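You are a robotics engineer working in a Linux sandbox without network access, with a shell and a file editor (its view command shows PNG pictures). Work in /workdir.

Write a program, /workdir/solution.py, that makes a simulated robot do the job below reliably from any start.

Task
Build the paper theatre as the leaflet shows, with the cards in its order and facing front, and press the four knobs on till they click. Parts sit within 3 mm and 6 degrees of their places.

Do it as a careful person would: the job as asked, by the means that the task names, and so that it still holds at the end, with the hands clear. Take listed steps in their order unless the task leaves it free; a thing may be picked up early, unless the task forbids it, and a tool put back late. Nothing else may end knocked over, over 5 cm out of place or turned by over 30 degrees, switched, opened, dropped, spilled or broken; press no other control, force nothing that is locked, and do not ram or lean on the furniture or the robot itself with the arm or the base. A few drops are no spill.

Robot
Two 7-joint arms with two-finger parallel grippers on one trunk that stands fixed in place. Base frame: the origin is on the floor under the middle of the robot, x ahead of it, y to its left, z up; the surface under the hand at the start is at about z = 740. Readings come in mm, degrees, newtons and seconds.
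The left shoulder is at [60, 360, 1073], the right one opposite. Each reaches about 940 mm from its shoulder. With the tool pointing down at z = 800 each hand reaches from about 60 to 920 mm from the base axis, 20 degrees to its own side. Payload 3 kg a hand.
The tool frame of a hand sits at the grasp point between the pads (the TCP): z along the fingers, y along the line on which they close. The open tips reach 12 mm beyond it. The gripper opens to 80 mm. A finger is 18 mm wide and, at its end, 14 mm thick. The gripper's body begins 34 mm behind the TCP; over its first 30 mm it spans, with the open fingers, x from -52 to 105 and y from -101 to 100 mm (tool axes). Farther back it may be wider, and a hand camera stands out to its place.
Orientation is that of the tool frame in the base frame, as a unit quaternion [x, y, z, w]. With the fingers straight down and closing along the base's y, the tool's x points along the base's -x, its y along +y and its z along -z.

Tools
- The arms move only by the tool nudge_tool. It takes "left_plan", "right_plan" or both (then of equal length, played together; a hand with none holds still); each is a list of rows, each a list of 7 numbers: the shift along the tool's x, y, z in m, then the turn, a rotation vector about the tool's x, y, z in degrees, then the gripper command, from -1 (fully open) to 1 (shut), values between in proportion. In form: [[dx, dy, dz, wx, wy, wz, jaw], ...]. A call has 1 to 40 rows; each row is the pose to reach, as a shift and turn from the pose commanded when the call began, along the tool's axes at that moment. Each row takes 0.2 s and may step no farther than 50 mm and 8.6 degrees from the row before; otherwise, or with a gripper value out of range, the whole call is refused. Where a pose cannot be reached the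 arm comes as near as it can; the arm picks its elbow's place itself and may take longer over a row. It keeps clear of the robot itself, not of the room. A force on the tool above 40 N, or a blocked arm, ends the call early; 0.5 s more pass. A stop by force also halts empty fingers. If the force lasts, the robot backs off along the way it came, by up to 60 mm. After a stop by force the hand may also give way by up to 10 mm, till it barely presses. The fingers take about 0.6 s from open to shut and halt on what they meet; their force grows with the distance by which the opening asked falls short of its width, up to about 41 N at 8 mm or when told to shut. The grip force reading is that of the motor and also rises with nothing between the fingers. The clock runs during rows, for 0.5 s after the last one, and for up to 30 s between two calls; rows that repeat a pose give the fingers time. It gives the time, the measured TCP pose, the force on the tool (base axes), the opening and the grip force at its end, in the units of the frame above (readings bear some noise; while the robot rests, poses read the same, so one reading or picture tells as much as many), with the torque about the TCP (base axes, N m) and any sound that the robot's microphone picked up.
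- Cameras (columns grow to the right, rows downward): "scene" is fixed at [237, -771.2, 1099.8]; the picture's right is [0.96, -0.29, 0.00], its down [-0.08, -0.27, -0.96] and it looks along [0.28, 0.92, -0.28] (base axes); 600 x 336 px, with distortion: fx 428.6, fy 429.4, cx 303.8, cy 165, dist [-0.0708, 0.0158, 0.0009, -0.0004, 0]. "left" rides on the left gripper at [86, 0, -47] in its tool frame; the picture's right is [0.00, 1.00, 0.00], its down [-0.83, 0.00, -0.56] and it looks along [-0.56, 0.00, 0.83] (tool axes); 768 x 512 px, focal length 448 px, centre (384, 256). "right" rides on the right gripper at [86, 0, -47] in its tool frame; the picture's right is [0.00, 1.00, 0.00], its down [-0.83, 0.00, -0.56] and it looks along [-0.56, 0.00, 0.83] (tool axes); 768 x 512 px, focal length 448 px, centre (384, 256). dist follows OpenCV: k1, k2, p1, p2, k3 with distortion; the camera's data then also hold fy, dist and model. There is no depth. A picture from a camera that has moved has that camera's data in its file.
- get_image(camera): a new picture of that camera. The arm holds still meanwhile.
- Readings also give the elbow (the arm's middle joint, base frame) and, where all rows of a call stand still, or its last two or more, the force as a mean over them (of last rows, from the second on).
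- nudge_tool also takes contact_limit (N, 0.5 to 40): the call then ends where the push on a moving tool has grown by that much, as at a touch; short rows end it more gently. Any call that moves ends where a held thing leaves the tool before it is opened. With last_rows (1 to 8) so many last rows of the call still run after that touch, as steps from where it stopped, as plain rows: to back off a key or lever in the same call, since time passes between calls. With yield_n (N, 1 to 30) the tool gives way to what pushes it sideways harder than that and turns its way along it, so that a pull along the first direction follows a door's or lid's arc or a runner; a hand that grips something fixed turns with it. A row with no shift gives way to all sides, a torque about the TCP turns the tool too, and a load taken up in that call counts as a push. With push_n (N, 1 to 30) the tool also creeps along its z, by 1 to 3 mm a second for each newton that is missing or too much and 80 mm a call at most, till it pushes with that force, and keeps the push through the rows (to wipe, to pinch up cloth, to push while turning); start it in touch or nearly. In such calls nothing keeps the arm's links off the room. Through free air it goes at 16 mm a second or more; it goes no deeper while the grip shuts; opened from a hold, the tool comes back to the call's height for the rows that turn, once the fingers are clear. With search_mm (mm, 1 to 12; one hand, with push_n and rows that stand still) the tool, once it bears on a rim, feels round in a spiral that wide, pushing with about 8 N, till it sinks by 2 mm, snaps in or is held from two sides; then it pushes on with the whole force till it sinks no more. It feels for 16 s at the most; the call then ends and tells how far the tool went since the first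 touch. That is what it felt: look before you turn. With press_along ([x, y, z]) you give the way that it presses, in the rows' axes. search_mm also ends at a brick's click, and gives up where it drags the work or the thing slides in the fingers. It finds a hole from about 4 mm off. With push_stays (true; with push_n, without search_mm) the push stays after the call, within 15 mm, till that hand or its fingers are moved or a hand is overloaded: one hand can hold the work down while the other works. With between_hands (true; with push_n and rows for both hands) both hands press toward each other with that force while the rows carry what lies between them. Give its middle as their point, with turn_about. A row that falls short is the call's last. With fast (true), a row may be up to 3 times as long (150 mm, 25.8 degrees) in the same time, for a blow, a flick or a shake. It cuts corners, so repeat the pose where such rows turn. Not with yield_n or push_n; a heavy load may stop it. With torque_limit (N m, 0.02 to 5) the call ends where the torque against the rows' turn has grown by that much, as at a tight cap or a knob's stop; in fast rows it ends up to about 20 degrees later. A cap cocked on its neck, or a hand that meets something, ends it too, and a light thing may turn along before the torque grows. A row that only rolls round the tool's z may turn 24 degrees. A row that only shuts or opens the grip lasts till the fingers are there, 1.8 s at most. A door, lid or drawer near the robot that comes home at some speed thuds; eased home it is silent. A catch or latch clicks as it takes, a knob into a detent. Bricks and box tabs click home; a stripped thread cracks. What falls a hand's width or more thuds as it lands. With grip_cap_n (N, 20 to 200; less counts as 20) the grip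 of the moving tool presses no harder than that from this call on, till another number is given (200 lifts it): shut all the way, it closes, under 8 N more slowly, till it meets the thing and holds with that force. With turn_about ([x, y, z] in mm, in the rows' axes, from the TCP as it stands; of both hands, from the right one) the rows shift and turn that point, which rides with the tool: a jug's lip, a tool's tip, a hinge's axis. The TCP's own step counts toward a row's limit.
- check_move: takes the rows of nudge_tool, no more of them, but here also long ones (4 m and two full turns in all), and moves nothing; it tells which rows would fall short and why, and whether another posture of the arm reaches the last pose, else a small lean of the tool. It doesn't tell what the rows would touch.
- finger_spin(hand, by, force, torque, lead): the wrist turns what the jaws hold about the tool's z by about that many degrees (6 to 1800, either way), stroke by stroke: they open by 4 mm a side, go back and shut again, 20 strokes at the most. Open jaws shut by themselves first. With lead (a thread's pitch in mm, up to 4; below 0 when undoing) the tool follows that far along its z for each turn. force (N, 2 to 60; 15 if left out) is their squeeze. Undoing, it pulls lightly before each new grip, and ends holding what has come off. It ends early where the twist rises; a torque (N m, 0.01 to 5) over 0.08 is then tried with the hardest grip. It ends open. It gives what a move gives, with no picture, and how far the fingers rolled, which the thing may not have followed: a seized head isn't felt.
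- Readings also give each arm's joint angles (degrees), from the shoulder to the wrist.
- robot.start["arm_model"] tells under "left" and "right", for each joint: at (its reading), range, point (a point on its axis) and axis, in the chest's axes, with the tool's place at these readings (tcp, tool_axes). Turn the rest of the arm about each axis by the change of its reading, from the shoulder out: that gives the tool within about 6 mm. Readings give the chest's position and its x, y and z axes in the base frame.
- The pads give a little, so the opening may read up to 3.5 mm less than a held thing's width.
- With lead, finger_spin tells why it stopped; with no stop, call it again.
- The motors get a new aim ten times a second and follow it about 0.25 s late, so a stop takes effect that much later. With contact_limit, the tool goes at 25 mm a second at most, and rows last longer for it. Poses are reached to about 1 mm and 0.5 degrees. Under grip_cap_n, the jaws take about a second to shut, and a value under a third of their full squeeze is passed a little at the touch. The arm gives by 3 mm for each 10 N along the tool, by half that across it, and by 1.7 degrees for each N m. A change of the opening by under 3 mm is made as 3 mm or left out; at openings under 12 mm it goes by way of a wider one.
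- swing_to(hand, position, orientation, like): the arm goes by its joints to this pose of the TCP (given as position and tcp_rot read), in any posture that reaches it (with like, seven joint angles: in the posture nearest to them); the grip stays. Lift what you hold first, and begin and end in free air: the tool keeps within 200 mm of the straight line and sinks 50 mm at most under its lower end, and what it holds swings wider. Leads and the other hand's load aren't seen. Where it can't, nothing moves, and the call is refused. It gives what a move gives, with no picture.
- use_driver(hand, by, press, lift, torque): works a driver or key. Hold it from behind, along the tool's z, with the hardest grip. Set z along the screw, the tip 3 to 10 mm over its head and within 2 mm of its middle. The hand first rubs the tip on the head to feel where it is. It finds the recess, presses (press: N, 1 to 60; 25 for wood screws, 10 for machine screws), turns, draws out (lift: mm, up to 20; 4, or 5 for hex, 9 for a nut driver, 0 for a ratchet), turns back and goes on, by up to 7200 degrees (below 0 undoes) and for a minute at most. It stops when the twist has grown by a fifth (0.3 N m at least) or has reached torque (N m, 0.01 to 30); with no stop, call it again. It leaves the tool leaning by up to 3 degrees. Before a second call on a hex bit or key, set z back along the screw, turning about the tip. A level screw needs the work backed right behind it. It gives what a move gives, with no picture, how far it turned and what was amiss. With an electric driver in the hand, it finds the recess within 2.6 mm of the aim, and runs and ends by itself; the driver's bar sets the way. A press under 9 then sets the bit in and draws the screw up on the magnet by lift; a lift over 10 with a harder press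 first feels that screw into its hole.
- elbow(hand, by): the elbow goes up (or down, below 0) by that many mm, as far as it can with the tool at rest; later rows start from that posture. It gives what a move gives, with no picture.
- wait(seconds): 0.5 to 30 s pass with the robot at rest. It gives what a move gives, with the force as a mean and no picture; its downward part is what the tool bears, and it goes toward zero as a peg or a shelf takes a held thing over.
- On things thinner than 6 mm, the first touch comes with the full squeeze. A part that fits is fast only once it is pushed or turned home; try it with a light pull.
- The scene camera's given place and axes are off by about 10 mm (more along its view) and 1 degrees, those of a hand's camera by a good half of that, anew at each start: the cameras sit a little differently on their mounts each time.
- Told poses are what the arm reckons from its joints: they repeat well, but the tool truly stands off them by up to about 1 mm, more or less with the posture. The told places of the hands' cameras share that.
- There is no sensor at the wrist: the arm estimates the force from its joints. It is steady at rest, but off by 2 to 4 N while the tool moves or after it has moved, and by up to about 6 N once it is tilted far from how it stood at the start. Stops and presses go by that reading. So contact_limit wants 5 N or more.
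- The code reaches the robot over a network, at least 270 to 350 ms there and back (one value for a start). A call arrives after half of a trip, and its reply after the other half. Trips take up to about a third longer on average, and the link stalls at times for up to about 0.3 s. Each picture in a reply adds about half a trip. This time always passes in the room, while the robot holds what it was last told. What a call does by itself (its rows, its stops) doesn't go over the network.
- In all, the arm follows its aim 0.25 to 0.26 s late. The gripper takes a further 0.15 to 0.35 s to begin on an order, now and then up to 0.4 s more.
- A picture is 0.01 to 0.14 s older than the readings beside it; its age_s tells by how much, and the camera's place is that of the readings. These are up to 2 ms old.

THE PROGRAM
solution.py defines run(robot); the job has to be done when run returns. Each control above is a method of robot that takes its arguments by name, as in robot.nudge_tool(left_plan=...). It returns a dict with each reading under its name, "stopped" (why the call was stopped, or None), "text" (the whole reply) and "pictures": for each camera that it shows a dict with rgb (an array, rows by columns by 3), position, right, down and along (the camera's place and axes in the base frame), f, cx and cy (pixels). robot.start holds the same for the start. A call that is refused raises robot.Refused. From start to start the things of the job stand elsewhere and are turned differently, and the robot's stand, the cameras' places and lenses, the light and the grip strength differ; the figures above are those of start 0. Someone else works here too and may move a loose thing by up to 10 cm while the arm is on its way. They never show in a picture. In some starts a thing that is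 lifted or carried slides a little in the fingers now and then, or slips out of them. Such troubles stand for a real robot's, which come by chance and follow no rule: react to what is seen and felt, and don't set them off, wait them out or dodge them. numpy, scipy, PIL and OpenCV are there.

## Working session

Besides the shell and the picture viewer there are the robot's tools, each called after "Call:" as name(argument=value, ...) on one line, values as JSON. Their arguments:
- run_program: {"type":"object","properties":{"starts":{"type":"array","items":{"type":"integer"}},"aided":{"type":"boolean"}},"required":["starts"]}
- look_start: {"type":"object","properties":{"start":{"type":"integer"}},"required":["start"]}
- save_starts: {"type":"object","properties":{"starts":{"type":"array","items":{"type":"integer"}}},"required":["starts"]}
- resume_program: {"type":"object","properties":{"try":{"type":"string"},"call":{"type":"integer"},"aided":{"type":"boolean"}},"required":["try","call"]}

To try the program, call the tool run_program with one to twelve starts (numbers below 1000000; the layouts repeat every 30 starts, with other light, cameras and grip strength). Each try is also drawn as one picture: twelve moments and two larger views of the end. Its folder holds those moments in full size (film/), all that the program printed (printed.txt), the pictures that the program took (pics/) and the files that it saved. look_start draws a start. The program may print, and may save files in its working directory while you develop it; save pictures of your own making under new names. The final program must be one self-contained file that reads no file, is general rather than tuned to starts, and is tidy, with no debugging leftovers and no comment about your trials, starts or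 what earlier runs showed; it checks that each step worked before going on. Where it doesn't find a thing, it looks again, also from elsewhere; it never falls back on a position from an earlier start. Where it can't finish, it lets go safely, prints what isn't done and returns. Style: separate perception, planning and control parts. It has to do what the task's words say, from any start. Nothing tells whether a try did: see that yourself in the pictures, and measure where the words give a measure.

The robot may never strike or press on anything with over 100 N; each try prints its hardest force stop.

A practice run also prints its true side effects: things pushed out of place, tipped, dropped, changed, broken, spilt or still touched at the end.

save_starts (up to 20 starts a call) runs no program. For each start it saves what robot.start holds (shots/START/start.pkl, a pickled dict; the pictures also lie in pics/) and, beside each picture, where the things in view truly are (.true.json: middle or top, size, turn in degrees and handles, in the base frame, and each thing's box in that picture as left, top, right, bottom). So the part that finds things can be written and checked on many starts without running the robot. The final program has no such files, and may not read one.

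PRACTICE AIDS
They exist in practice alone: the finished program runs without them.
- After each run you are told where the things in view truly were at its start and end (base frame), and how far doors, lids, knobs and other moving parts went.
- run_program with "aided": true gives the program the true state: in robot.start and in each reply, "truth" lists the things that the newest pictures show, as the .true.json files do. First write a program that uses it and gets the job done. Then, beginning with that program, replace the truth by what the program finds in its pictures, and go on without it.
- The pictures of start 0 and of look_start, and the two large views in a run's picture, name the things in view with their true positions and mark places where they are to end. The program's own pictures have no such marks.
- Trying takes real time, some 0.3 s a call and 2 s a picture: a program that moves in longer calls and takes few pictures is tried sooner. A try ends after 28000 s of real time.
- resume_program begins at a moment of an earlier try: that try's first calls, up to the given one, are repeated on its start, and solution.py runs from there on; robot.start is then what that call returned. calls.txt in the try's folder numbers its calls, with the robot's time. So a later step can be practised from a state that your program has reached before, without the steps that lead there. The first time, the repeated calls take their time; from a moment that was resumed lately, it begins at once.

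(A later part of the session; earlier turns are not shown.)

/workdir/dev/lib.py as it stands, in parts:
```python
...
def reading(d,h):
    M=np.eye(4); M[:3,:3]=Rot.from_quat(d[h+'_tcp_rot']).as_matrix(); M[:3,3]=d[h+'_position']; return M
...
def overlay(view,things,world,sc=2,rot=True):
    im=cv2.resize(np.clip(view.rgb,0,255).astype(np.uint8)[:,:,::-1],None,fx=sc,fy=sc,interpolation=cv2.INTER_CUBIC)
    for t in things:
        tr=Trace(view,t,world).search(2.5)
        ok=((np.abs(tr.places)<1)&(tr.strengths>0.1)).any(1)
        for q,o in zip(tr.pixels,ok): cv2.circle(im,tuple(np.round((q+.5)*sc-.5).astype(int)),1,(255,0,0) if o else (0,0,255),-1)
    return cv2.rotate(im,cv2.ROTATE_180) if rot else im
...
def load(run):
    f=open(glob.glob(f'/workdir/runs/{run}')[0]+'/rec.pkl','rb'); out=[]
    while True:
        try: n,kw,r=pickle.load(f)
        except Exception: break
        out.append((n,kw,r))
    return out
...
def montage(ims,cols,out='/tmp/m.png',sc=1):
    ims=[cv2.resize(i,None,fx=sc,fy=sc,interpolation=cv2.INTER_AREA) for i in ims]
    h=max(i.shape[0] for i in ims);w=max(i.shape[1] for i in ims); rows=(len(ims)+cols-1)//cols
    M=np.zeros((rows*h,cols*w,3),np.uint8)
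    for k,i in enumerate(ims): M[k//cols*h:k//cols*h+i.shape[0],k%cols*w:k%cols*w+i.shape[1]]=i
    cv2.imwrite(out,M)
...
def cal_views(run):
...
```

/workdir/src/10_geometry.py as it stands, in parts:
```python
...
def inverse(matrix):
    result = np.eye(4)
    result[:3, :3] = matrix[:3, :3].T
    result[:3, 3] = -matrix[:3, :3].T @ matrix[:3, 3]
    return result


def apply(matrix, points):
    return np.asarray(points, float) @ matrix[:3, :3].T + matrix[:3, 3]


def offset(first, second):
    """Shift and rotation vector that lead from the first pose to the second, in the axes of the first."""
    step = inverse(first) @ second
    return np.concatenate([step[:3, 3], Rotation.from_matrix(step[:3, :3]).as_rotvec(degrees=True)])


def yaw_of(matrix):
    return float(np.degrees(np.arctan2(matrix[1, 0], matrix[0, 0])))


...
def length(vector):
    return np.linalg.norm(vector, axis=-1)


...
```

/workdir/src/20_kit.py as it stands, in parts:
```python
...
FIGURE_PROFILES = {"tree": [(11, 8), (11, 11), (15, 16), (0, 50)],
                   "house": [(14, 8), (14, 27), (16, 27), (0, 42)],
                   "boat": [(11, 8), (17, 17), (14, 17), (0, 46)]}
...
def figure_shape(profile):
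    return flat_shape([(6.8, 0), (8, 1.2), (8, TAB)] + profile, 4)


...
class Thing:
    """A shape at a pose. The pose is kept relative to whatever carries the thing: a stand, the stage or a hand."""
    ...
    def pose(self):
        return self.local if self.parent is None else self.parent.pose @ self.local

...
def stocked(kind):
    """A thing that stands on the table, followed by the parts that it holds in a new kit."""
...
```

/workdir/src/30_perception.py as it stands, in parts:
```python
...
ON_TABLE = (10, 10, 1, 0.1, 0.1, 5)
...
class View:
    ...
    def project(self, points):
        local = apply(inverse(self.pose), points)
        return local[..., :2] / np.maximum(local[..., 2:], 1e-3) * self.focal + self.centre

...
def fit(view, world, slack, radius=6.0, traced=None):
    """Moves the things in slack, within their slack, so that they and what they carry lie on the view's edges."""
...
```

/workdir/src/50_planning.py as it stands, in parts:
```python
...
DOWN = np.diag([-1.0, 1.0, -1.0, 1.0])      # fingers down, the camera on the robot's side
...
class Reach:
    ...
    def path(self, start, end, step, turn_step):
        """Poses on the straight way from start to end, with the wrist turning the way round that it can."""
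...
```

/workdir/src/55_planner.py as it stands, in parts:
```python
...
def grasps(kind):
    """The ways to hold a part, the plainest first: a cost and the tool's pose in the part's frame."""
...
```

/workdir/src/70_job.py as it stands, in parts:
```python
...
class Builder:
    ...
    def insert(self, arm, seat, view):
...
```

```bash
cd /workdir && cat src/40_scene.py src/50_planning.py src/90_dev.py; cat build.sh
```

```text
class Scene:
    """All that is known about the things on the table and in the hands."""

    BASES = ("stage", "roof", "card rack", "wall stand", "knob strip", "figure stand")
    PLAY = {"figure": (0.15, 0.15, 0.1, 1.0, 0.05, 0.6), "wall": (0.15, 0.15, 0.1, 1.0, 0.05, 0.1),
            "card": (0.4, 0.2, 0.1, 1.0, 0.05, 0.15), "knob": (0.3, 0.3, 0.5, 0.5, 0.5, 0.1),
            "roof": (0.4, 0.4, 0.3, 0.1, 0.1, 0.3)}

    def __init__(self):
        self.things = []

    def __getitem__(self, name):
        return next(thing for thing in self.things if thing.name == name)

    def missing(self):
        return [kind for kind in self.BASES if all(thing.kind != kind for thing in self.things)]

    def parts_of(self, base):
        return [thing for thing in self.things if thing.parent is base]

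    def sight_stage(self, view):
        """The stage's pose in a camera that is not calibrated yet, or None where the view does not show it well."""
        stage = stocked("stage")[0]
        known = "stage" not in self.missing()
        for fresh in (False, True)[not known:]:
            places = [place for _, place in sweep([view], top_features([stage]), *WORKSPACE, range(0, 360, 3), 3)] \
                if fresh else [self["stage"].pose]
            guesses = [pose(nearer * unit(view.pose[:3, 3] - place[:3, 3]) + (x, y, 0)) @ place
                       for x, y in ((0, 0), (7, 0), (-7, 0), (0, 7), (0, -7))[:1 if fresh else 5]
                       for nearer in (0, -10, 10, -20, 20) for place in places]
            if best_fit(view, [stage], stage, guesses, ANY_POSE, 10, enough=0.88) >= 0.85:
                if not known:
                    self.things.append(stage)
                seen = inverse(view.pose) @ stage.pose
                whole = tally(view, [stage], [stage])[1] > 110
                self["stage"].local = levelled(stage.pose, TABLE)
                return seen if whole else None
        return None

    def discover(self, kind, views):
        """Looks all over the table for a thing that is not known yet."""
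        family = stocked(kind)
        places = sweep(views, top_features(family), *WORKSPACE, range(-180, 0, 3), 8)
        self.things += family
        if not self._confirm(family[0], places, views):
            self.forget(family[0])

    def forget(self, base):
        self.things = [thing for thing in self.things if not base.carries(thing)]

    def _confirm(self, base, places, views):
        """Puts a thing at the place where its edges and those of its parts show best. Tells whether they show at all."""
        family = [base] + self.parts_of(base)
        others = [thing.pose[:2, 3] for thing in self.things if thing.parent is None and thing is not base]
        best = before = [thing.local for thing in family]
        most = 0.66
        for _, place in places:
            if most > 0.8 or any(length(place[:2, 3] - other) < 40 for other in others):
                continue
            base.local = place
            for view in sorted(views, key=lambda view: -Trace(view, base, self.things).weights.sum()
                               * unit(view.pose[:3, 3] - place[:3, 3])[2] ** 0.5)[:2]:
                for thing, local in zip(family, [place] + before[1:]):
                    thing.local = local
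                fit(view, self.things, {base: ON_TABLE}, 10, traced=[base])
                found, expected = tally(view, self.things, [base])
                log("   try", base.name, place[:2, 3], round(yaw_of(place)), round(_, 2), np.array([found, expected]), level=2)  # DEV
                if found > 0.65 * expected + 2:
                    for part in family[1:]:
                        self.focus(view, part)
                    share = support(view, self.things, base)
                    log("      parts", share, level=2)  # DEV
                    if share > most:
                        best, most = [thing.local for thing in family], share
        for thing, local in zip(family, best):
            thing.local = local
        return best is not before

    def follow(self, view, base):
        """Brings a thing on the table up to date with a view. Tells whether the view shows it."""
        before, parts = base.local, self.parts_of(base)
        base.local = levelled(before, TABLE)
        fit(view, self.things, {base: ON_TABLE}, 8)
        found, expected = tally(view, self.things, [base])
        all_found, all_expected = (found, expected) + tally(view, self.things, parts)
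        log("   follow", base.name, np.array([all_found / (all_expected + 2), all_expected, found / (expected + 1e-9), expected]), offset(before, base.local), level=1)  # DEV
        if all_found > 0.55 * all_expected + 5 and found > 0.65 * expected - 4:
            return True
        base.local = before
        yaws = yaw_of(before) + np.arange(-36, 37, 2)
        places = sweep([view], top_features([base] + parts, view), before[:2, 3], (130, 130), yaws, 8)
        return self._confirm(base, places, [view])

    def focus(self, view, part):
        """Fits a part closely in the place where it stands, whichever way it leans. Returns its support."""
        leans = {"card": (-2, 2, -1, 1, 0), "wall": (WALL_LEAN, 0, WALL_LEAN / 2)}.get(part.kind, (0,))
        guesses = [part.local] + [part.seat @ pose(turn=(lean, 0, 0)) for lean in leans]
        return best_fit(view, self.things, part, guesses, 2 * np.array(self.PLAY[part.kind]), 4, enough=0.85)

    def name_parts(self, view, stand):
        """Tells the cards or the figures apart by the colours of their faces. Returns whether all look as they should."""
        parts = self.parts_of(stand)
        palette, rows, half = PAINT[parts[0].kind]
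        colours = []
        for part in parts:
            self.focus(view, part)
            face = half * np.sign(apply(inverse(part.pose), view.pose[:3, 3])[1])
            for xs, z in rows:
                points = apply(part.pose, [(side * x, face, z) for x in xs for side in SIGNS])
                seen = view.shows(points, self.things)
                if not seen.any():
                    return False
                colours.append(np.median(view.colours(points)[seen], axis=0))
        wanted = unit(np.reshape(list(palette.values()), (1, len(parts), -1, 3)))
        misfit = length(unit(colours).reshape(len(parts), 1, -1, 3) - wanted).mean(axis=2)
        match = linear_sum_assignment(misfit)
        log("   colours", (100 * unit(colours)).round().astype(int).tolist(), misfit[match], level=1)  # DEV
        for part, index in zip(parts, match[1]):
            part.name = list(palette)[index]
            if part.kind == "figure":
                part.shape = figure_shape(FIGURE_PROFILES[part.name])
        return misfit[match].max() < 0.3

    def obstacles(self, *left_out):
        return np.vstack([apply(thing.pose, thing.shape.cloud) for thing in self.things if thing not in left_out])

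    def headroom(self):
        """The height above which the hands and their loads pass over everything on the table."""
        standing = [thing for thing in self.things if thing.parent is None or thing.parent in self.things]
        tops = [apply(thing.pose, thing.shape.corners)[:, 2].max() for thing in standing]
        return max(tops + [TABLE + POST_TOP]) + 20


# ======================================================================================================================
# Planning
# ======================================================================================================================

DOWN = np.diag([-1.0, 1.0, -1.0, 1.0])      # fingers down, the camera on the robot's side


def hand_pose(x, y, z, yaw=0.0, pitch=0.0):
    """The hand with its fingers down. With a pitch above zero, its camera looks more steeply down."""
    return upright(x, y, z, yaw) @ pose(turn=(0, pitch, 0)) @ DOWN


def looking_at(point, distance, yaw, pitch=0.0):
    """The pose of a hand whose camera has the point in the middle of the picture's free part."""
    return hand_pose(*point, yaw, pitch) @ pose(-np.array([86, 0, -47]) - distance * unit((-0.47, 0, 0.88)))


class Reach:
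    """What one arm can reach, from the robot's own model of it."""

    def __init__(self, side, start):
        model = start["arm_model"][side]
        points = np.array(model["point"])
        axis = np.array(model["tool_axes"][2])
        to_tool = np.array(model["tcp"]) - points[5]
        self.shoulder = np.array(start["chest position"]) + points[0]
        self.full_length = length(points[3] - points[1]) + length(points[5] - points[3])
        self.tool_length = to_tool @ axis
        self.wrist_offset = length(to_tool - self.tool_length * axis)
        self.sign = 1 if side == "left" else -1
        self.roll_middle = np.mean(model["range"][6])
        self.roll_range = np.ptp(model["range"][6]) / 2

    def spare_length(self, hand):
        """How much farther the arm could stretch at this pose."""
        ray = apply(inverse(hand), self.shoulder) + (0, 0, self.tool_length)
        return self.full_length - np.hypot(ray[2], length(ray[:2]) - self.wrist_offset)

    def split(self, hand):
        """The hand's yaw, counted the way the wrist can turn, its lean as a rotation vector, and the wrist's roll."""
        _, _, z, w = Rotation.from_matrix((hand @ DOWN)[:3, :3]).as_quat()
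        bearing = np.degrees(np.arctan2(*(hand[:3, 3] - self.shoulder)[1::-1]))
        roll = wrap(self.sign * (np.degrees(2 * np.arctan2(z, w)) - bearing) - self.roll_middle)
        yaw = bearing + self.sign * (roll + self.roll_middle)
        return yaw, offset(np.eye(4), hand @ DOWN @ upright(0, 0, 0, -yaw))[3:], roll

    def spare_roll(self, hand):
        return self.roll_range - abs(self.split(hand)[2])

    def strain(self, hand):
        """Zero for a comfortable pose, and 1 or more for one that is out of reach."""
        return max(0.0, (45 - self.spare_length(hand)) / 41, (60 - self.spare_roll(hand)) / 42) ** 2

    def path(self, start, end, step, turn_step):
        """Poses on the straight way from start to end, with the wrist turning the way round that it can."""
        (yaw0, lean0, _), (yaw1, lean1, _) = self.split(start), self.split(end)
        shift = end[:3, 3] - start[:3, 3]
        count = int(max(length(shift) / step, np.hypot(yaw1 - yaw0, length(lean1 - lean0)) / turn_step)) + 1
        shares = np.arange(1, count + 1) / count
        if length(shift) / count > 15 or abs(yaw1 - yaw0) / count > 4:
            shares = np.append(shares - 0.5 / count, 1)
        return [pose(start[:3, 3] + share * shift, lean0 + share * (lean1 - lean0))
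                @ upright(0, 0, 0, yaw0 + share * (yaw1 - yaw0)) @ DOWN for share in shares]




# ---- development only: records the robot's replies
import pickle as _pickle, time as _time
class _Rec:
    def __init__(s, robot):
        s._r = robot; s.start = robot.start; s.Refused = robot.Refused; s._f = open('rec.pkl', 'wb'); s._n = 0
        s._dump('start', {}, robot.start)
    def _dump(s, name, kw, r):
        r = dict(r); r['pictures'] = {k: {**p, 'rgb': cv2.imencode('.png', np.asarray(p['rgb'], np.uint8))[1]} for k, p in r.get('pictures', {}).items()}
        _pickle.dump((name, kw, r), s._f); s._f.flush()
    def __getattr__(s, name):
        def call(**kw):
            r = getattr(s._r, name)(**kw); s._n += 1; s._dump(name, kw, r); _LOG['n'] = s._n
            return r
        return call
_LOG = {'n': 0}
def log(*a, level=0):
    if level <= 1: print(f"[{_LOG['n']}]", *a, flush=True, file=_LOG.setdefault('f', None) or _LOG.__setitem__('f', open('log.txt', 'w')) or _LOG['f'])
def _extra(r):
    return {k: v for k, v in r.items() if not k.startswith(('left', 'right', 'chest', 'stopped', 'text', 'time', 'truth', 'pictures'))}
def _snapshot(b):
    T = b.scene.things
    st = {'things': [(t.kind, t.name, T.index(t.parent) if t.parent in T else None, t.local, t.seat) for t in T],
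          'arms': {k: (a.eye.mounts, a.eye.correction, a.aim, a.opening) for k, a in b.arms.items()}}
    _pickle.dump(st, open(f"state_{_LOG['n']}.pkl", 'wb'))
def _restore(b, st):
    proto = {t.kind: t for k in Scene.BASES for t in stocked(k)}
    T = b.scene.things = [Thing(k, figure_shape(FIGURE_PROFILES[n]) if k == 'figure' else proto[k].shape, l, None, n) for k, n, p, l, s in st['things']]
    for t, (k, n, p, l, s) in zip(T, st['things']): t.parent = None if p is None else T[p]; t.seat = s
    for k, a in b.arms.items(): a.eye.mounts, a.eye.correction, a.aim, a.opening = st['arms'][k]
_run = run
def run(robot):
    np.set_printoptions(precision=2, suppress=True, linewidth=200)
    t = _time.time()
    _run(_Rec(robot))
    print('real', round(_time.time() - t), 'cpu', round(_time.process_time()))
#!/bin/bash
# ./build.sh | ./build.sh final | ./build.sh resume RUN CALL
cd /workdir
if [ "$1" = final ]; then cat src/[1-8]*.py | grep -v '# DEV$' > solution.py; else cat src/[1-9]*.py > solution.py; fi
if [ "$1" = resume ]; then python3 -c "
print('Builder.survey = lambda b: _restore(b, _pickle.loads(%r))' % open('runs/$2/state_$3.pkl','rb').read())" >> solution.py; fi
[ -n "$EXTRA" ] && cat $EXTRA >> solution.py
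python3 -m py_compile solution.py
```

```bash
cd /workdir && for s in 9 12 14 16; do echo == $s; cut -c1-200 runs/011_start$s/log.txt; done; cat dev/lib.py
```

```text
== 9
[15] calibrated left [-1.33 -3.28  2.74  0.22  0.22 -0.36] [0.26 0.54 0.47 0.46 0.24 0.14 0.32]
[30] calibrated right [ 4.01 -0.77 -1.95  0.23  0.62 -0.1 ] [0.31 0.43 0.45 0.37 0.3  0.36 0.21]
[32]    follow card rack [  0.85 258.44   0.83  15.23] [ 0.95 -0.23  0.88 -0.13  0.09  0.17]
[32]    colours [[32, 51, 80], [59, 58, 56], [94, 26, 23], [28, 69, 67], [55, 40, 73], [53, 80, 28], [85, 51, 14]] [0.03 0.   0.03 0.05 0.03 0.02 0.02]
[34]    follow figure stand [ 0.67 99.43  0.79 28.75] [-2.58 -1.25  2.86 -0.05 -0.04  0.35]
[34]    colours [[77, 60, 20], [77, 61, 19], [92, 33, 18], [35, 45, 82], [60, 58, 55], [60, 58, 55], [42, 79, 45], [40, 80, 45], [43, 80, 43]] [0.03 0.05 0.09]
[34] PICK tree right 1.47 [   0.      0.    -26.    -25.05    0.   -178.25]
[36]    follow figure stand [  0.84 124.3    0.72  33.92] [ 1.37  1.33 -2.5   0.1   0.06 -0.79]
[38]    follow figure stand [  0.73 143.     0.6   35.57] [ 1.6   0.14  0.37  0.04  0.04 -0.08]
[38]    focus 0.92 [ 0.23  0.58  0.1  -0.23  0.01 -0.17]
[40]    gripped 4.0 28.2 [-0.5  1.2  1.3] [-0.64 -0.27  0.49 -0.07 -0.19  0.1 ]
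[43]    follow stage [  0.95 114.57   0.97 114.57] [-0.07  0.46 -0.58 -0.14 -0.02  0.07]
[43]    in hand 0.85 [ 0.97  0.82 -0.1   0.03  0.05  0.18] 4.0
[43]    at [  0.26  -2.22 147.43  -0.05  -0.14  -0.13]
[45]    follow stage [ 0.96 97.16  0.98 97.16] [ 0.09  0.34  0.47  0.01 -0.07 -0.04]
[45]    in hand 0.91 [ 0.44  0.79  0.23  0.   -0.13  0.29] 4.0
[45]    at [-1.15 -0.49 16.69 -0.12  0.13 -0.17]
[46]    lowered [-0.51  0.72  8.81 -0.07  0.13 -0.18] [-1.2 -1.2  0.8] True {}
[47]    rubbed [-0.7   0.9   8.81  0.52 -0.13 -0.02] [1.4 0.7 4.8] False
[48]    lowered [-0.9   0.73  8.71  0.36 -0.13  0.01] [-0.3  0.9  3. ] True {}
[49]    rubbed [-0.5   0.62  8.71  0.36 -0.13  0.01] [-0.6  0.1  1. ] False
[50]    lowered [-0.7   0.83  8.71  0.36 -0.13  0.01] [-0.9  0.2  1.5] True {}
[51]    rubbed [-0.51  0.32  8.61  0.35 -0.12 -0.07] [-2.5  2.   2.1] False
[52]    lowered [-0.61  0.42  8.61  0.35 -0.12 -0.07] [-0.3  0.7  1.2] True {}
== 12
[15] calibrated left [-3.04 -5.49 -9.76  0.32 -0.12  0.04] [0.39 0.33 0.38 0.28 0.32 0.34 0.21]
[30] calibrated right [ 2.53  2.17  1.6  -0.35 -0.    0.4 ] [0.32 0.55 0.24 0.36 0.15 0.57 0.32]
[33]    follow card rack [  0.91 255.63   0.82  14.86] [-0.18 -0.39  0.7  -0.09 -0.02 -0.11]
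[33]    colours [[33, 51, 79], [61, 58, 55], [94, 26, 22], [29, 70, 65], [59, 40, 70], [56, 79, 26], [85, 51, 13]] [0.04 0.02 0.04 0.07 0.06 0.02 0.02]
[35]    follow figure stand [ 0.65 98.6   0.73 28.92] [-0.67  1.15  3.67  0.06 -0.08 -0.48]
[35]    colours [[79, 58, 18], [79, 59, 17], [94, 30, 17], [38, 46, 80], [63, 58, 52], [63, 58, 51], [46, 78, 42], [44, 80, 40], [46, 80, 39]] [0.03 0.07 0.11]
[35] PICK tree right 1.43 [   0.      0.    -26.    -25.05    0.   -178.25]
[38]    follow figure stand [  0.89 114.54   0.98  30.96] [ 1.69 -1.2  -3.67 -0.03  0.14  0.64]
[40]    follow figure stand [  0.79 142.65   0.8   34.61] [-0.01 -0.19 -0.24  0.01  0.    0.15]
[40]    focus 0.93 [ 0.5   0.1   0.15  0.41  0.04 -1.31]
[42]    gripped 4.1 21.7 [-1.5 -0.5  1.1] [-0.44  0.03  0.16 -0.18  0.12  0.01]
[45]    follow stage [  0.98 115.51   1.   115.51] [-0.19 -0.34 -0.37  0.05 -0.03  0.03]
[45]    in hand 0.87 [ 1.48  0.54 -0.65 -0.03  0.14  0.19] 4.1
[45]    at [  2.79  -0.35 148.99  -0.36  -0.11   0.02]
[47]    follow stage [  0.98 100.4    1.   100.4 ] [ 0.22  0.18  0.1   0.   -0.03  0.02]
[47]    in hand 0.94 [ 1.44  0.52 -0.61  0.03  0.14  0.23] 4.1
[47]    at [-0.11 -0.33 17.18  0.14 -0.1  -0.04]
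[48]    lowered [ 0.03  0.67  8.11  0.07 -0.18 -0.02] [-0.8  0.6  0.8] True {}
[49]    rubbed [ 0.41  0.11  6.8  -0.11  0.2   0.06] [-1.3 -0.6  0.6] False
[50]    lowered [ 0.29 -0.09  0.7  -0.11  0.2   0.06] [-2.5 -0.4  3.3] False {}
[53]    follow stage [  0.94 138.04   0.95 105.54] [-0.43 -0.35  0.28 -0.04  0.   -0.01]
[53]    VERIFY tree 0.94 [-0.03 -0.05  0.04  0.03 -0.   -0.  ]
[53] PICK house right 0.68 [   0.    0.  -26.   -0.   -0. -180.]
[55]    follow figure stand [ 0.9  93.11  0.88 25.39] [-0.23 -0.22  1.57  0.16 -0.   -0.39]
[57]    follow figure stand [  0.77 140.59   0.72  28.25] [ 0.19 -0.04 -0.72  0.04  0.03 -0.15]
[57]    focus 0.94 [ 0.79  0.11 -0.32 -0.21  0.06 -0.11]
[59]    gripped 4.1 21.9 [-2.2 -0.4  0.9] [ 0.02  0.39 -0.85 -0.17  0.11 -0.16]
[62]    follow stage [  0.95 162.06   0.95 135.5 ] [ 0.11  0.03 -0.22  0.01  0.04  0.02]
[62]    in hand 0.93 [ 1.89  0.56 -0.38 -0.05  0.02  0.19] 4.1
[62]    at [  2.74  -1.56 149.32  -0.15   0.04   0.02]
[64]    follow stage [ 0.97 85.23  1.   85.23] [-0.13  0.22 -0.26 -0.03  0.08 -0.03]
[64]    in hand 0.9 [ 1.07  0.56 -1.02  0.03  0.04  0.15] 4.1
[64]    at [-0.56  0.24 18.46 -0.02 -0.06  0.09]
[65]    lowered [ 0.29  0.12  8.24 -0.02 -0.1   0.16] [-1.  -0.4  1.1] True {}
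[66]    rubbed [ 0.14  0.24  6.74  0.09  0.1  -0.2 ] [ 1.5 -2.1  1.7] False
[67]    lowered [ 0.11  0.17  1.24  0.04  0.   -0.2 ] [-1.8 -1.1  3.7] False {}
[70]    follow stage [  0.92 195.83   0.91 130.36] [-0.45 -0.31  0.13  0.01 -0.08  0.03]
[70]    VERIFY house 0.95 [-0.08  0.02  0.03 -0.03 -0.    0.07]
[70] PICK boat right 1.45 [   0.      0.    -26.     25.05   -0.   -178.25]
[72]    follow figure stand [ 0.83 67.46  0.8  39.41] [ 1.39 -0.43  2.88 -0.18 -0.07 -0.03]
[74]    follow figure stand [ 0.8  78.16  0.74 41.13] [ 0.22 -0.18 -1.53  0.02 -0.08  0.1 ]
[74]    focus 0.9 [ 0.35  0.3  -0.04 -0.13  0.03  0.01]
[76]    gripped 3.8 22.3 [-0.9 -1.   1. ] [ 0.61  0.52 -0.46 -0.13 -0.02 -0.18]
[79]    follow stage [  0.96 173.8    0.96 139.79] [ 0.07 -0.12  0.01 -0.03  0.07 -0.  ]
[79]    in hand 0.93 [0.94 0.55 0.44 0.03 0.15 0.27] 4.1
[79]    at [  0.65  -1.26 148.72   0.35  -0.14   0.02]
[81]    follow stage [ 0.91 53.08  0.95 53.08] [-0.14 -0.09 -0.02 -0.02  0.    0.01]
[81]    in hand 0.93 [0.88 0.54 0.49 0.03 0.16 0.29] 4.1
[81]    at [-0.06 -1.21 17.68 -0.09 -0.22 -0.02]
[82]    lowered [ 0.32 -0.64  9.72 -0.13 -0.23 -0.04] [-1.  -1.5  0.5] True {}
[83]    rubbed [ 0.13 -0.59  9.72 -0.08 -0.13 -0.04] [-1.9 -2.9  6.2] False
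[84]    lowered [ 0.18 -0.61  9.42 -0.13 -0.23 -0.04] [-0.5 -1.6 -0.9] True {}
[85]    rubbed [ 0.38 -0.78  9.42 -0.08 -0.13 -0.04] [-1.6 -1.  -0.7] False
[86]    lowered [ 0.41 -0.65  9.32 -0.08 -0.13 -0.04] [-1.5 -1.6  0.4] True {}
[87]    rubbed [ 0.15 -0.28  9.32 -0.02 -0.03 -0.03] [-0.3 -1.3 -0.7] False
[88]    lowered [ 0.1  -0.2   9.22 -0.02 -0.03 -0.03] [-1.  -1.6 -0.8] True {}
== 14
[15] calibrated left [ 2.69  0.75 14.79 -0.01  0.02 -0.45] [0.32 0.8  0.44 0.44 0.49 0.67 0.23]
[30] calibrated right [ 0.84 -0.04  5.44  0.27 -0.61 -0.21] [0.72 0.37 0.77 0.33 0.2  0.36]
[32]    follow card rack [  0.7  259.79   0.73  14.93] [ 0.01 -1.36 -0.57 -0.11  0.04  0.1 ]
[32]    colours [[31, 51, 80], [59, 58, 56], [93, 28, 24], [27, 70, 66], [55, 40, 74], [52, 81, 28], [84, 52, 14]] [0.02 0.01 0.01 0.05 0.03 0.03 0.01]
[34]    follow figure stand [  0.67 104.56   0.83  28.74] [ 0.27 -3.67  1.81 -0.04  0.05  0.2 ]
[34]    colours [[79, 58, 18], [78, 60, 18], [93, 32, 17], [34, 44, 83], [62, 58, 53], [61, 58, 54], [40, 80, 44], [40, 81, 42], [42, 80, 42]] [0.03 0.04 0.08]
[34] PICK tree right 1.54 [   0.      0.    -26.    -25.05    0.   -178.25]
[36]    follow figure stand [  0.7  120.68   0.63  30.96] [ 1.24  2.09 -2.12  0.09 -0.01 -0.96]
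[38]    follow figure stand [  0.53 141.33   0.51  35.7 ] [ 1.51  0.28 -0.14  0.08  0.02 -0.17]
[38]    focus 0.9 [-0.72 -0.38  0.45 -0.49 -0.02  1.28]
[40]    gripped 4.0 36.3 [ 1.3 -1.6  0.1] [ 0.39 -0.11 -0.37 -0.27 -0.28 -0.11]
[43]    follow stage [  0.96 114.78   0.97 114.78] [ 0.62  0.02 -0.28 -0.14  0.03 -0.07]
[43]    in hand 0.82 [ 1.47  0.47 -1.28 -0.05  0.35  0.15] 4.0
[43]    at [  0.75  -0.27 148.39  -0.02  -0.31  -0.02]
[45]    follow stage [  0.97 101.9    0.99 101.9 ] [ 0.54  0.05 -0.01  0.03 -0.04  0.03]
[45]    in hand 0.94 [ 0.93  0.51 -1.08 -0.24 -0.03 -0.11] 4.0
[45]    at [-1.45  0.95 17.24  0.34  0.4   0.29]
[46]    lowered [-0.06  0.38  8.92  0.19 -0.14  0.29] [ 3.4 -0.5  0. ] True {}
[47]    rubbed [0.18 0.81 8.81 0.01 0.19 0.23] [3.5 1.1 3.6] False
[48]    lowered [-0.02  1.16  8.82 -0.08 -0.07  0.16] [ 3.4 -0.3  0.6] True {}
[49]    rubbed [-0.09 -0.04  8.82 -0.28 -0.07 -0.14] [ 1.8  0.1 -0.4] False
[50]    lowered [-0.13  0.1   8.82 -0.2   0.01 -0.15] [ 3.1 -0.5 -0.1] True {}
[51]    rubbed [-0.09  0.06  8.82 -0.28 -0.07 -0.14] [1.  0.1 0.1] False
[52]    lowered [-0.34  0.4   8.72 -0.19  0.02 -0.07] [2.4 0.3 0.1] True {}
== 16
[15] calibrated left [-0.82  6.33  2.66 -0.18  0.29 -0.37] [0.25 0.54 0.6  0.79 1.41 0.45 0.26]
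[30] calibrated right [ 0.25  4.18 -9.15  0.38 -0.59  0.43] [0.61 0.41 0.26 0.35 0.31 0.37 0.42]
[33]    follow card rack [  0.69 256.1    0.68  15.72] [ 0.26  2.18 -2.14 -0.22 -0.11 -0.27]
[33]    colours [[34, 52, 79], [60, 58, 55], [93, 27, 23], [29, 70, 66], [58, 41, 71], [55, 79, 28], [85, 51, 14]] [0.05 0.01 0.02 0.06 0.06 0.03 0.02]
[35]    follow figure stand [ 0.7  99.88  0.84 29.55] [-0.36 -0.57  3.21  0.06 -0.05 -0.32]
[35]    colours [[77, 60, 23], [78, 60, 20], [93, 32, 20], [40, 47, 79], [61, 58, 54], [61, 58, 54], [45, 77, 45], [42, 80, 43], [45, 79, 42]] [0.04 0.07 0.11]
[35] PICK tree right 1.49 [   0.      0.    -26.    -25.05    0.   -178.25]
[38]    follow figure stand [  0.85 112.57   0.83  33.84] [ 1.62  0.74 -2.64 -0.13  0.12  0.48]
[40]    follow figure stand [  0.78 134.29   0.78  33.64] [ 2.19 -0.46  0.27 -0.02 -0.04 -0.01]
[40]    focus 0.93 [ 0.1  -0.25  0.12  0.37  0.01 -0.36]
[42]    gripped 4.0 33.0 [ 0.3  0.9 -0.6] [-0.4   0.29 -0.27 -0.25  0.11  0.15]
[45]    follow stage [  0.97 115.93   0.99 115.93] [-0.1   0.18  0.12  0.06 -0.01  0.01]
[45]    in hand 0.93 [ 0.34  0.29 -0.01 -0.03 -0.06 -0.08] 4.0
[45]    at [  0.5   -1.1  148.16  -0.08  -0.05   0.28]
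[47]    follow stage [ 0.96 97.88  0.98 97.88] [ 0.38 -0.27 -0.37 -0.01  0.03 -0.01]
[47]    in hand 0.91 [ 0.19  0.28  0.16 -0.02 -0.1  -0.12] 4.0
[47]    at [-0.65 -0.6  16.82 -0.09 -0.07  0.33]
[48]    lowered [-0.58  0.06  9.12 -0.15  0.    0.24] [0.4 0.3 0. ] True {}
[49]    rubbed [-0.23  1.05  9.12  0.28  0.53  0.1 ] [2.3 1.6 3.4] False
[50]    lowered [-0.    0.97  9.02  0.07  0.26  0.21] [ 0.7 -0.2  0.9] True {}
[51]    rubbed [-0.76  0.4   9.02  0.15  0.34  0.2 ] [ 0.3 -0.2 -0.5] False
[52]    lowered [-0.72  0.36  8.92  0.07  0.26  0.21] [ 0.2  1.1 -0.7] True {}
[53]    rubbed [ 0.14 -0.28  9.02  0.15  0.34  0.2 ] [ 0.1  0.8 -0.6] False
[54]    lowered [-0.09 -0.11  8.72  0.15  0.34  0.2 ] [-0.2 -0.3  0.3] True {}
import glob,json,pickle,sys,time,os
os.environ.setdefault('OPENBLAS_NUM_THREADS','1')
for _f in sorted(glob.glob('/workdir/src/[1-8]*.py')): exec(compile(open(_f).read(),_f,'exec'))
from scipy.spatial.transform import Rotation as Rot
def reading(d,h):
    M=np.eye(4); M[:3,:3]=Rot.from_quat(d[h+'_tcp_rot']).as_matrix(); M[:3,3]=d[h+'_position']; return M
def truth(s):
    th={}
    for c in ['scene','left','right']:
        for t in json.load(open(f'/workdir/shots/{s%30}/pics/000_{c}.true.json'))['things']: th[(t['name'],tuple(t['centre']))]=t
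    L=list(th.values()); g=lambda n:[t for t in L if t['name']==n]
    P=lambda t,z=740:upright(t['centre'][0],t['centre'][1],z,t['yaw'])
    o={'stage':P(g('theatre stage')[0]),'roof':P(g('theatre roof')[0])}
    o['card rack']=P(g('mountain card')[0])@pose((0,-42,0))
    w=g('side wall'); c=(np.array(w[0]['centre'])+w[1]['centre'])/2; o['wall stand']=upright(c[0],c[1],740,w[0]['yaw'])
    o['figure stand']=P(g('tree figure')[0])@pose((-55,0,0))
    o['knob strip']=P(g('roof knob')[0])@pose((67.5,0,0))
    return o
def overlay(view,things,world,sc=2,rot=True):
    im=cv2.resize(np.clip(view.rgb,0,255).astype(np.uint8)[:,:,::-1],None,fx=sc,fy=sc,interpolation=cv2.INTER_CUBIC)
    for t in things:
        tr=Trace(view,t,world).search(2.5)
        ok=((np.abs(tr.places)<1)&(tr.strengths>0.1)).any(1)
        for q,o in zip(tr.pixels,ok): cv2.circle(im,tuple(np.round((q+.5)*sc-.5).astype(int)),1,(255,0,0) if o else (0,0,255),-1)
    return cv2.rotate(im,cv2.ROTATE_180) if rot else im
np.set_printoptions(precision=2,suppress=True,linewidth=200)
def load(run):
    f=open(glob.glob(f'/workdir/runs/{run}')[0]+'/rec.pkl','rb'); out=[]
    while True:
        try: n,kw,r=pickle.load(f)
        except Exception: break
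        out.append((n,kw,r))
    return out
def decode(p):
    return {**p,'rgb':cv2.imdecode(p['rgb'],1)}
def views_of(run):
    rec=load(run); eyes={'left':Eye(),'right':Eye()}; last=rec[0][2]; out=[]
    for i,(n,kw,r) in enumerate(rec):
        if 'left_position' in r: last=r
        if n=='get_image':
            h=kw['camera']; v=View(decode(r['pictures'][h]),eyes[h],reading(last,h),last[h+'_width']); v.side=h; v.n=i; v.truth=r.get('truth'); out.append(v)
    return out
def montage(ims,cols,out='/tmp/m.png',sc=1):
    ims=[cv2.resize(i,None,fx=sc,fy=sc,interpolation=cv2.INTER_AREA) for i in ims]
    h=max(i.shape[0] for i in ims);w=max(i.shape[1] for i in ims); rows=(len(ims)+cols-1)//cols
    M=np.zeros((rows*h,cols*w,3),np.uint8)
    for k,i in enumerate(ims): M[k//cols*h:k//cols*h+i.shape[0],k%cols*w:k%cols*w+i.shape[1]]=i
    cv2.imwrite(out,M)
LEVEL=[int(os.environ.get('LV',0))]
_LOG={'n':0}
def log(*a,level=0):
    if level<=LEVEL[0]: print(f"[{_LOG['n']}]",*a)
def cal_views(run):
    V=views_of(run); import re
    for l in open(glob.glob(f'/workdir/runs/{run}')[0]+'/log.txt'):
        m=re.search(r'calibrated (\w+) \[(.*?)\]',l)
        if m:
            c=np.array(m[2].split(),float)
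            for v in V:
                if v.side==m[1]: v.eye.correction=pose(c[:3],c[3:])
    return {v.n:v for v in V}
def rect(v,P,xs,ys,sc,grid=10):
    X=np.arange(xs[0],xs[1],1/sc); Y=np.arange(ys[1],ys[0],-1/sc)
    g=np.stack(np.broadcast_arrays(X[None],Y[:,None],0.0),-1)
    im=v.sample(v.project(apply(P,g)),cv2.INTER_CUBIC).clip(0,255).astype(np.uint8)[:,:,::-1].copy()
    for x in range(int(np.ceil(xs[0]/grid))*grid,int(xs[1]),grid):
        for y in range(int(np.ceil(ys[0]/grid))*grid,int(ys[1]),grid): cv2.circle(im,(round((x-xs[0])*sc),round((ys[1]-y)*sc)),1,(255,0,0),-1)
    return im
def on_plane(v,px,z):
    p=np.array([767,511])-np.array(px,float); r=np.column_stack([(p-v.centre)/v.focal,np.ones(len(p))])@v.pose[:3,:3].T
    return v.pose[:3,3]+r*((z-v.pose[2,3])/r[:,2:])
```

```bash
cd /workdir && cat dev/crop.py dev/show.py; ls runs/011_start9 runs/011_start9/pics | head -50; python3 dev/show.py 011_start9 2 1 38 43 45 53
```

```text
from lib import *
# crop.py run cols n,x0,y0,x1,y1,scale ...   (coordinates in the 180-degree-rotated picture)
rec=load(sys.argv[1]); ims=[]
for a in sys.argv[3:]:
    n,x0,y0,x1,y1,sc=map(int,a.split(','))
    while rec[n][0]!='get_image': n-=1
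    im=cv2.rotate(decode(rec[n][2]['pictures'][rec[n][1]['camera']])['rgb'][:,:,::-1],cv2.ROTATE_180)[y0:y1,x0:x1]
    im=cv2.resize(im,None,fx=sc,fy=sc,interpolation=cv2.INTER_CUBIC); cv2.putText(im,str(n),(5,25),0,0.8,(0,0,255),2); ims.append(im)
montage(ims,int(sys.argv[2]))
from lib import *
# show.py run cols scale n n n
rec=load(sys.argv[1]); ims=[]
for n in map(int,sys.argv[4:]):
    while rec[n][0]!='get_image': n-=1
    im=cv2.rotate(decode(rec[n][2]['pictures'][rec[n][1]['camera']])['rgb'][:,:,::-1],cv2.ROTATE_180).copy(); cv2.putText(im,str(n),(5,25),0,0.8,(0,0,255),2); ims.append(im)
montage(ims,int(sys.argv[2]),sc=float(sys.argv[3]))
runs/011_start9:
calls.txt
film
film.png
log.txt
pics
printed.txt
rec.pkl
solution.py
state_34.pkl

runs/011_start9/pics:
000_left.json
000_left.png
000_right.json
000_right.png
000_scene.json
000_scene.png
004_left.json
004_left.png
006_left.json
006_left.png
009_left.json
009_left.png
011_left.json
011_left.png
014_left.json
014_left.png
016_left.json
016_left.png
019_left.json
019_left.png
023_right.json
023_right.png
026_right.json
026_right.png
028_right.json
028_right.png
031_right.json
031_right.png
033_right.json
033_right.png
036_right.json
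036_right.png
038_right.json
038_right.png
041_right.json
041_right.png
043_right.json
043_right.png
```

View /tmp/m.png

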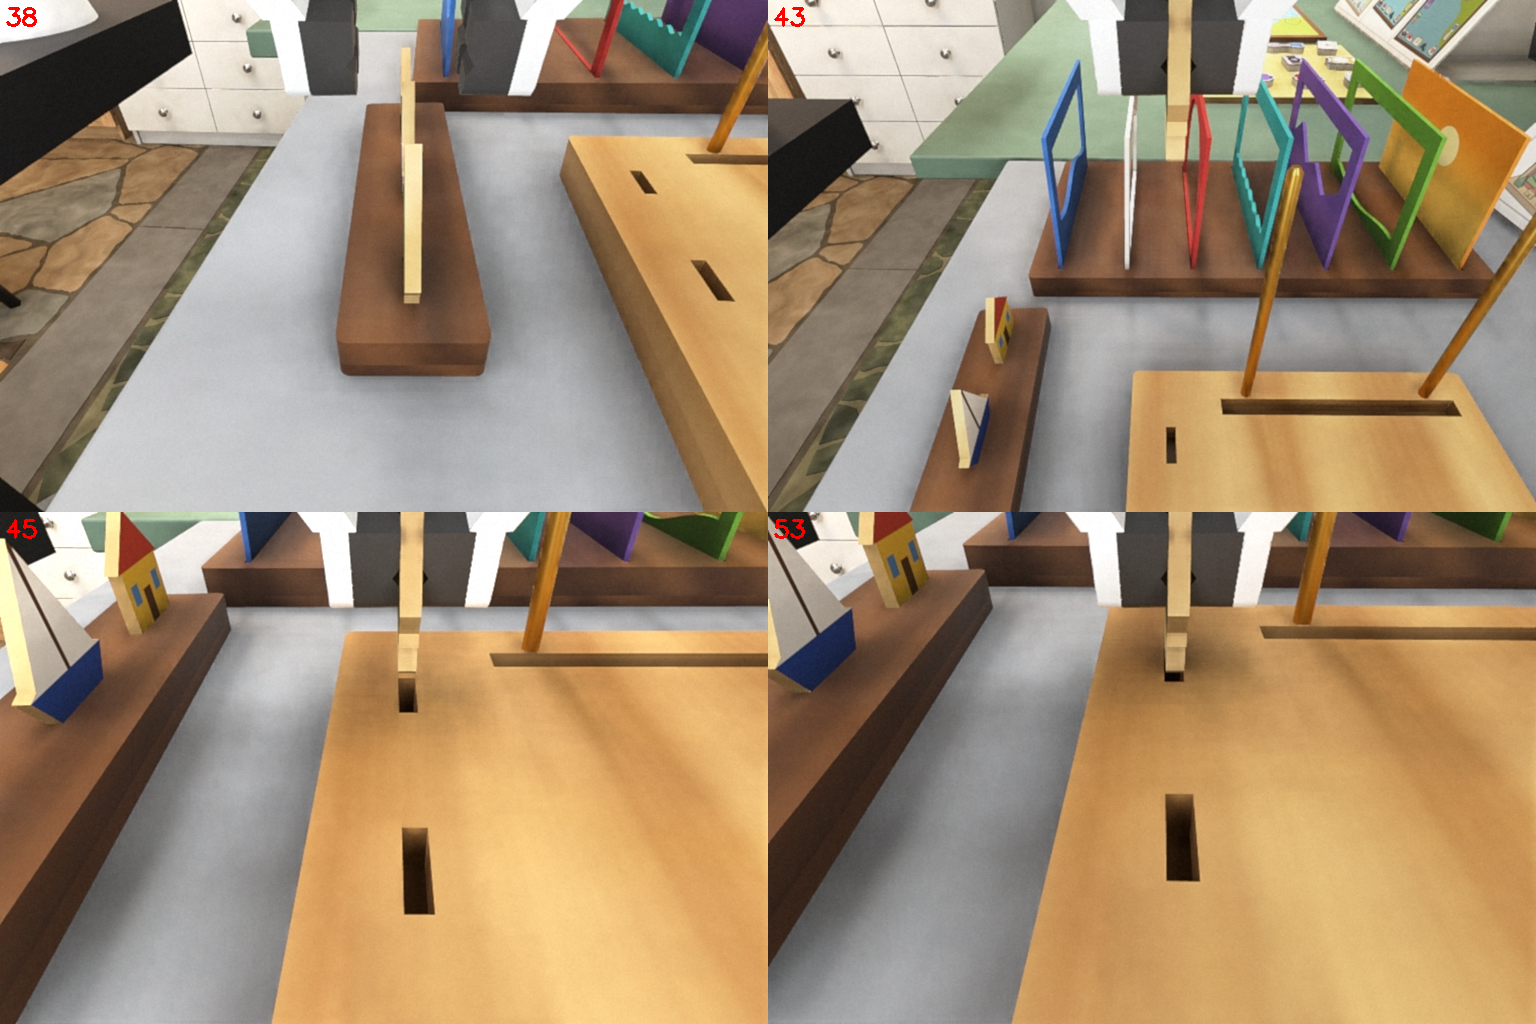

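```bash
cd /workdir && python3 dev/crop.py 011_start9 3 43,370,60,450,200,6 45,370,60,450,210,6 53,370,60,450,200,6; cp /tmp/m.png /tmp/m1.png; python3 - <<'E'
import sys; sys.path.insert(0,'dev')
from lib import *
for s,calls in ((9,(36,38,43,45,53)),(14,(36,38,43,45,53)),(16,(38,40,45,47,55)),(12,(72,74,79,81,89))):
    rec=load(f'011_start{s}')
    for n in calls:
        m=n
        while 'left_position' not in rec[m][2]: m-=1
        H=reading(rec[m][2],'right')
        tr=rec[n][2].get('truth'); tr=tr['things'] if isinstance(tr,dict) else tr
        nm='boat figure' if s==12 else 'tree figure'
        for t in tr:
            if t['name']==nm: print(s,n,t['centre'],t['yaw'],t.get('tilt'),t['size'],'in hand',apply(inverse(H),np.array(t['centre'],float)))
            if t['name']=='theatre stage' and n==calls[-1]: print('   stage',t['centre'],t['yaw'])
E
```

```text
9 36 [474.0, 3.0, 771.0] -85.0 0 [30.0, 4.0, 50.0] in hand [ 42.43  -4.03 134.86]
9 38 [474.0, 3.0, 771.0] -85.0 0 [30.0, 4.0, 50.0] in hand [14.69 -2.88 48.17]
9 43 [553.0, 59.0, 921.0] -89.0 0 [30.0, 4.0, 50.0] in hand [-0.64 -1.04  2.37]
9 45 [554.0, 59.0, 791.0] -89.0 0 [30.0, 4.0, 50.0] in hand [-0.32 -0.22  1.76]
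   stage [618.0, 5.0, 809.0] -89.0
9 53 [555.0, 59.0, 783.0] -88.0 0 [30.0, 4.0, 50.0] in hand [-0.03 -0.61  1.67]
14 36 [451.0, 1.0, 771.0] -104.0 0 [30.0, 4.0, 50.0] in hand [ 39.97  -6.11 137.28]
14 38 [451.0, 1.0, 771.0] -104.0 0 [30.0, 4.0, 50.0] in hand [13.59 -2.54 49.31]
14 43 [561.0, 100.0, 923.0] -91.0 0 [30.0, 4.0, 50.0] in hand [-0.45 -0.48  0.65]
14 45 [562.0, 101.0, 792.0] -91.0 0 [30.0, 4.0, 50.0] in hand [-0.42 -0.58  0.76]
   stage [622.0, 44.0, 809.0] -92.0
14 53 [563.0, 100.0, 783.0] -92.0 0 [30.0, 4.0, 50.0] in hand [-0.33 -0.98  1.14]
16 38 [412.0, -38.0, 771.0] -79.0 0 [30.0, 4.0, 50.0] in hand [ 40.6   -1.01 135.07]
16 40 [412.0, -38.0, 771.0] -79.0 0 [30.0, 4.0, 50.0] in hand [13.83  2.91 49.34]
16 45 [564.0, 78.0, 922.0] -98.0 0 [30.0, 4.0, 50.0] in hand [-0.55  0.78  2.86]
16 47 [564.0, 79.0, 791.0] -98.0 0 [30.0, 4.0, 50.0] in hand [-0.93  1.43  2.66]
   stage [619.0, 16.0, 809.0] -98.0
16 55 [564.0, 78.0, 783.0] -98.0 0 [30.0, 4.0, 50.0] in hand [-0.89  0.82  2.34]
12 72 [393.0, 17.0, 769.0] -60.0 0 [34.0, 4.0, 46.0] in hand [-38.73  -0.02 138.07]
12 74 [393.0, 17.0, 769.0] -60.0 0 [34.0, 4.0, 46.0] in hand [-15.21  -0.55  48.69]
12 79 [522.0, 26.0, 919.0] -122.0 0 [34.0, 4.0, 46.0] in hand [-2.36  0.88  5.46]
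12 81 [523.0, 27.0, 788.0] -122.0 0 [34.0, 4.0, 46.0] in hand [-3.15  0.18  5.03]
   stage [603.0, 35.0, 809.0] -123.0
12 89 [523.0, 27.0, 781.0] -122.0 0 [34.0, 4.0, 46.0] in hand [-2.71  0.45  4.12]
```

View /tmp/m1.png

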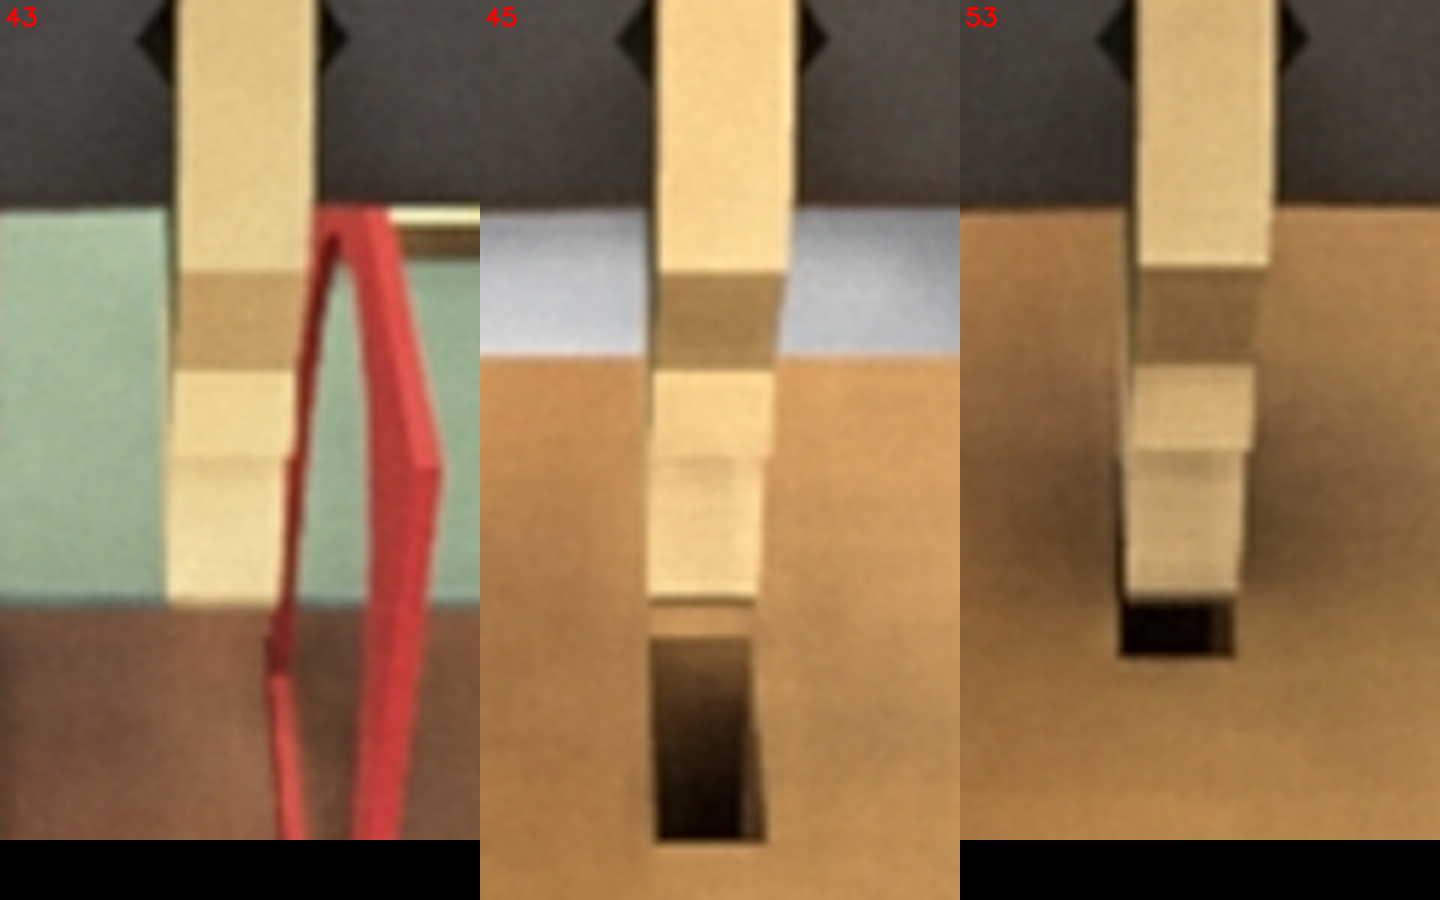

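```bash
cd /workdir && cat > dev/t19.py <<'E'
from lib import *
ims=[]
for s,n0,n,nm,tilt,pads,miss in ((9,45,53,'tree',16,[0.44,0.79,0.23,0,-0.13,0.29],[-0.64,0,0.49,0,-0.19,0]),(14,45,53,'tree',16,[0.93,0.51,-1.08,-0.24,-0.03,-0.11],[0.39,0,-0.37,0,-0.28,0]),(16,47,55,'tree',16,[0.19,0.28,0.16,-0.02,-0.1,-0.12],[-0.4,0,-0.27,0,0.11,0]),(12,81,89,'boat',-16,[0.88,0.54,0.49,0.03,0.16,0.29],[0.61,0,-0.46,0,-0.02,0])):
    V=cal_views(f'011_start{s}')
    st=pickle.load(open(sorted(glob.glob(f'/workdir/runs/011_start{s}/state_*.pkl'))[-1],'rb'))
    stage=stocked('stage')[0]; stage.local=st['things'][0][3]
    for k in (n0,n):
        v=V[k]
        fit(v,[stage],{stage:ON_TABLE},8); fit(v,[stage],{stage:ON_TABLE},4)
        g=min((g for c,g in grasps('figure')),key=lambda g:length(offset(DOWN,g)[3:]-(-25.05*np.sign(tilt),0,-178.25)))
        m=-np.array(miss)
        fig=Thing('figure',figure_shape(FIGURE_PROFILES[nm]),v.hand@pose(pads[:3],pads[3:])@pose(m[:3],m[3:])@inverse(g))
        cam=apply(inverse(stage.pose),v.pose[:3,3]); p=apply(inverse(stage.pose),fig.pose[:3,3])
        print(s,k,'stage',stage.pose[:3,3],round(yaw_of(stage.pose),2),'fig in stage',p,'cam',cam)
        im=overlay(v,[stage,fig],[stage,fig],6)
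        c=(np.array([767,511])-v.project(fig.pose[:3,3]))*6; x,y=c.astype(int)
        ims.append(im[y-330:y+170,x-150:x+150])
montage(ims,4)
E
python3 dev/t19.py
```

```text
9 45 stage [616.54   6.11 739.92] -88.61 fig in stage [-53.18 -62.49  26.65] cam [ 43.46 -66.25  74.29]
9 53 stage [616.48   6.14 739.83] -88.6 fig in stage [-53.14 -61.77  18.63] cam [ 43.24 -65.58  66.79]
14 45 stage [621.38  44.64 739.68] -91.63 fig in stage [-53.45 -61.06  27.22] cam [ 36.88 -61.82  69.81]
14 53 stage [621.59  44.35 739.64] -91.64 fig in stage [-52.56 -60.71  18.46] cam [ 37.45 -61.73  61.75]
16 47 stage [618.6   15.88 739.73] -98.06 fig in stage [-52.64 -62.61  26.85] cam [ 46.62 -62.43  84.44]
16 55 stage [618.74  15.84 739.94] -98.05 fig in stage [-52.27 -62.84  18.84] cam [ 47.39 -63.19  75.73]
12 81 stage [602.27  35.94 739.58] -122.5 fig in stage [ 51.95 -63.19  27.71] cam [118.1  -65.3  122.01]
12 89 stage [602.18  35.82 739.54] -122.56 fig in stage [ 51.76 -62.56  19.69] cam [118.09 -64.69 113.86]
```

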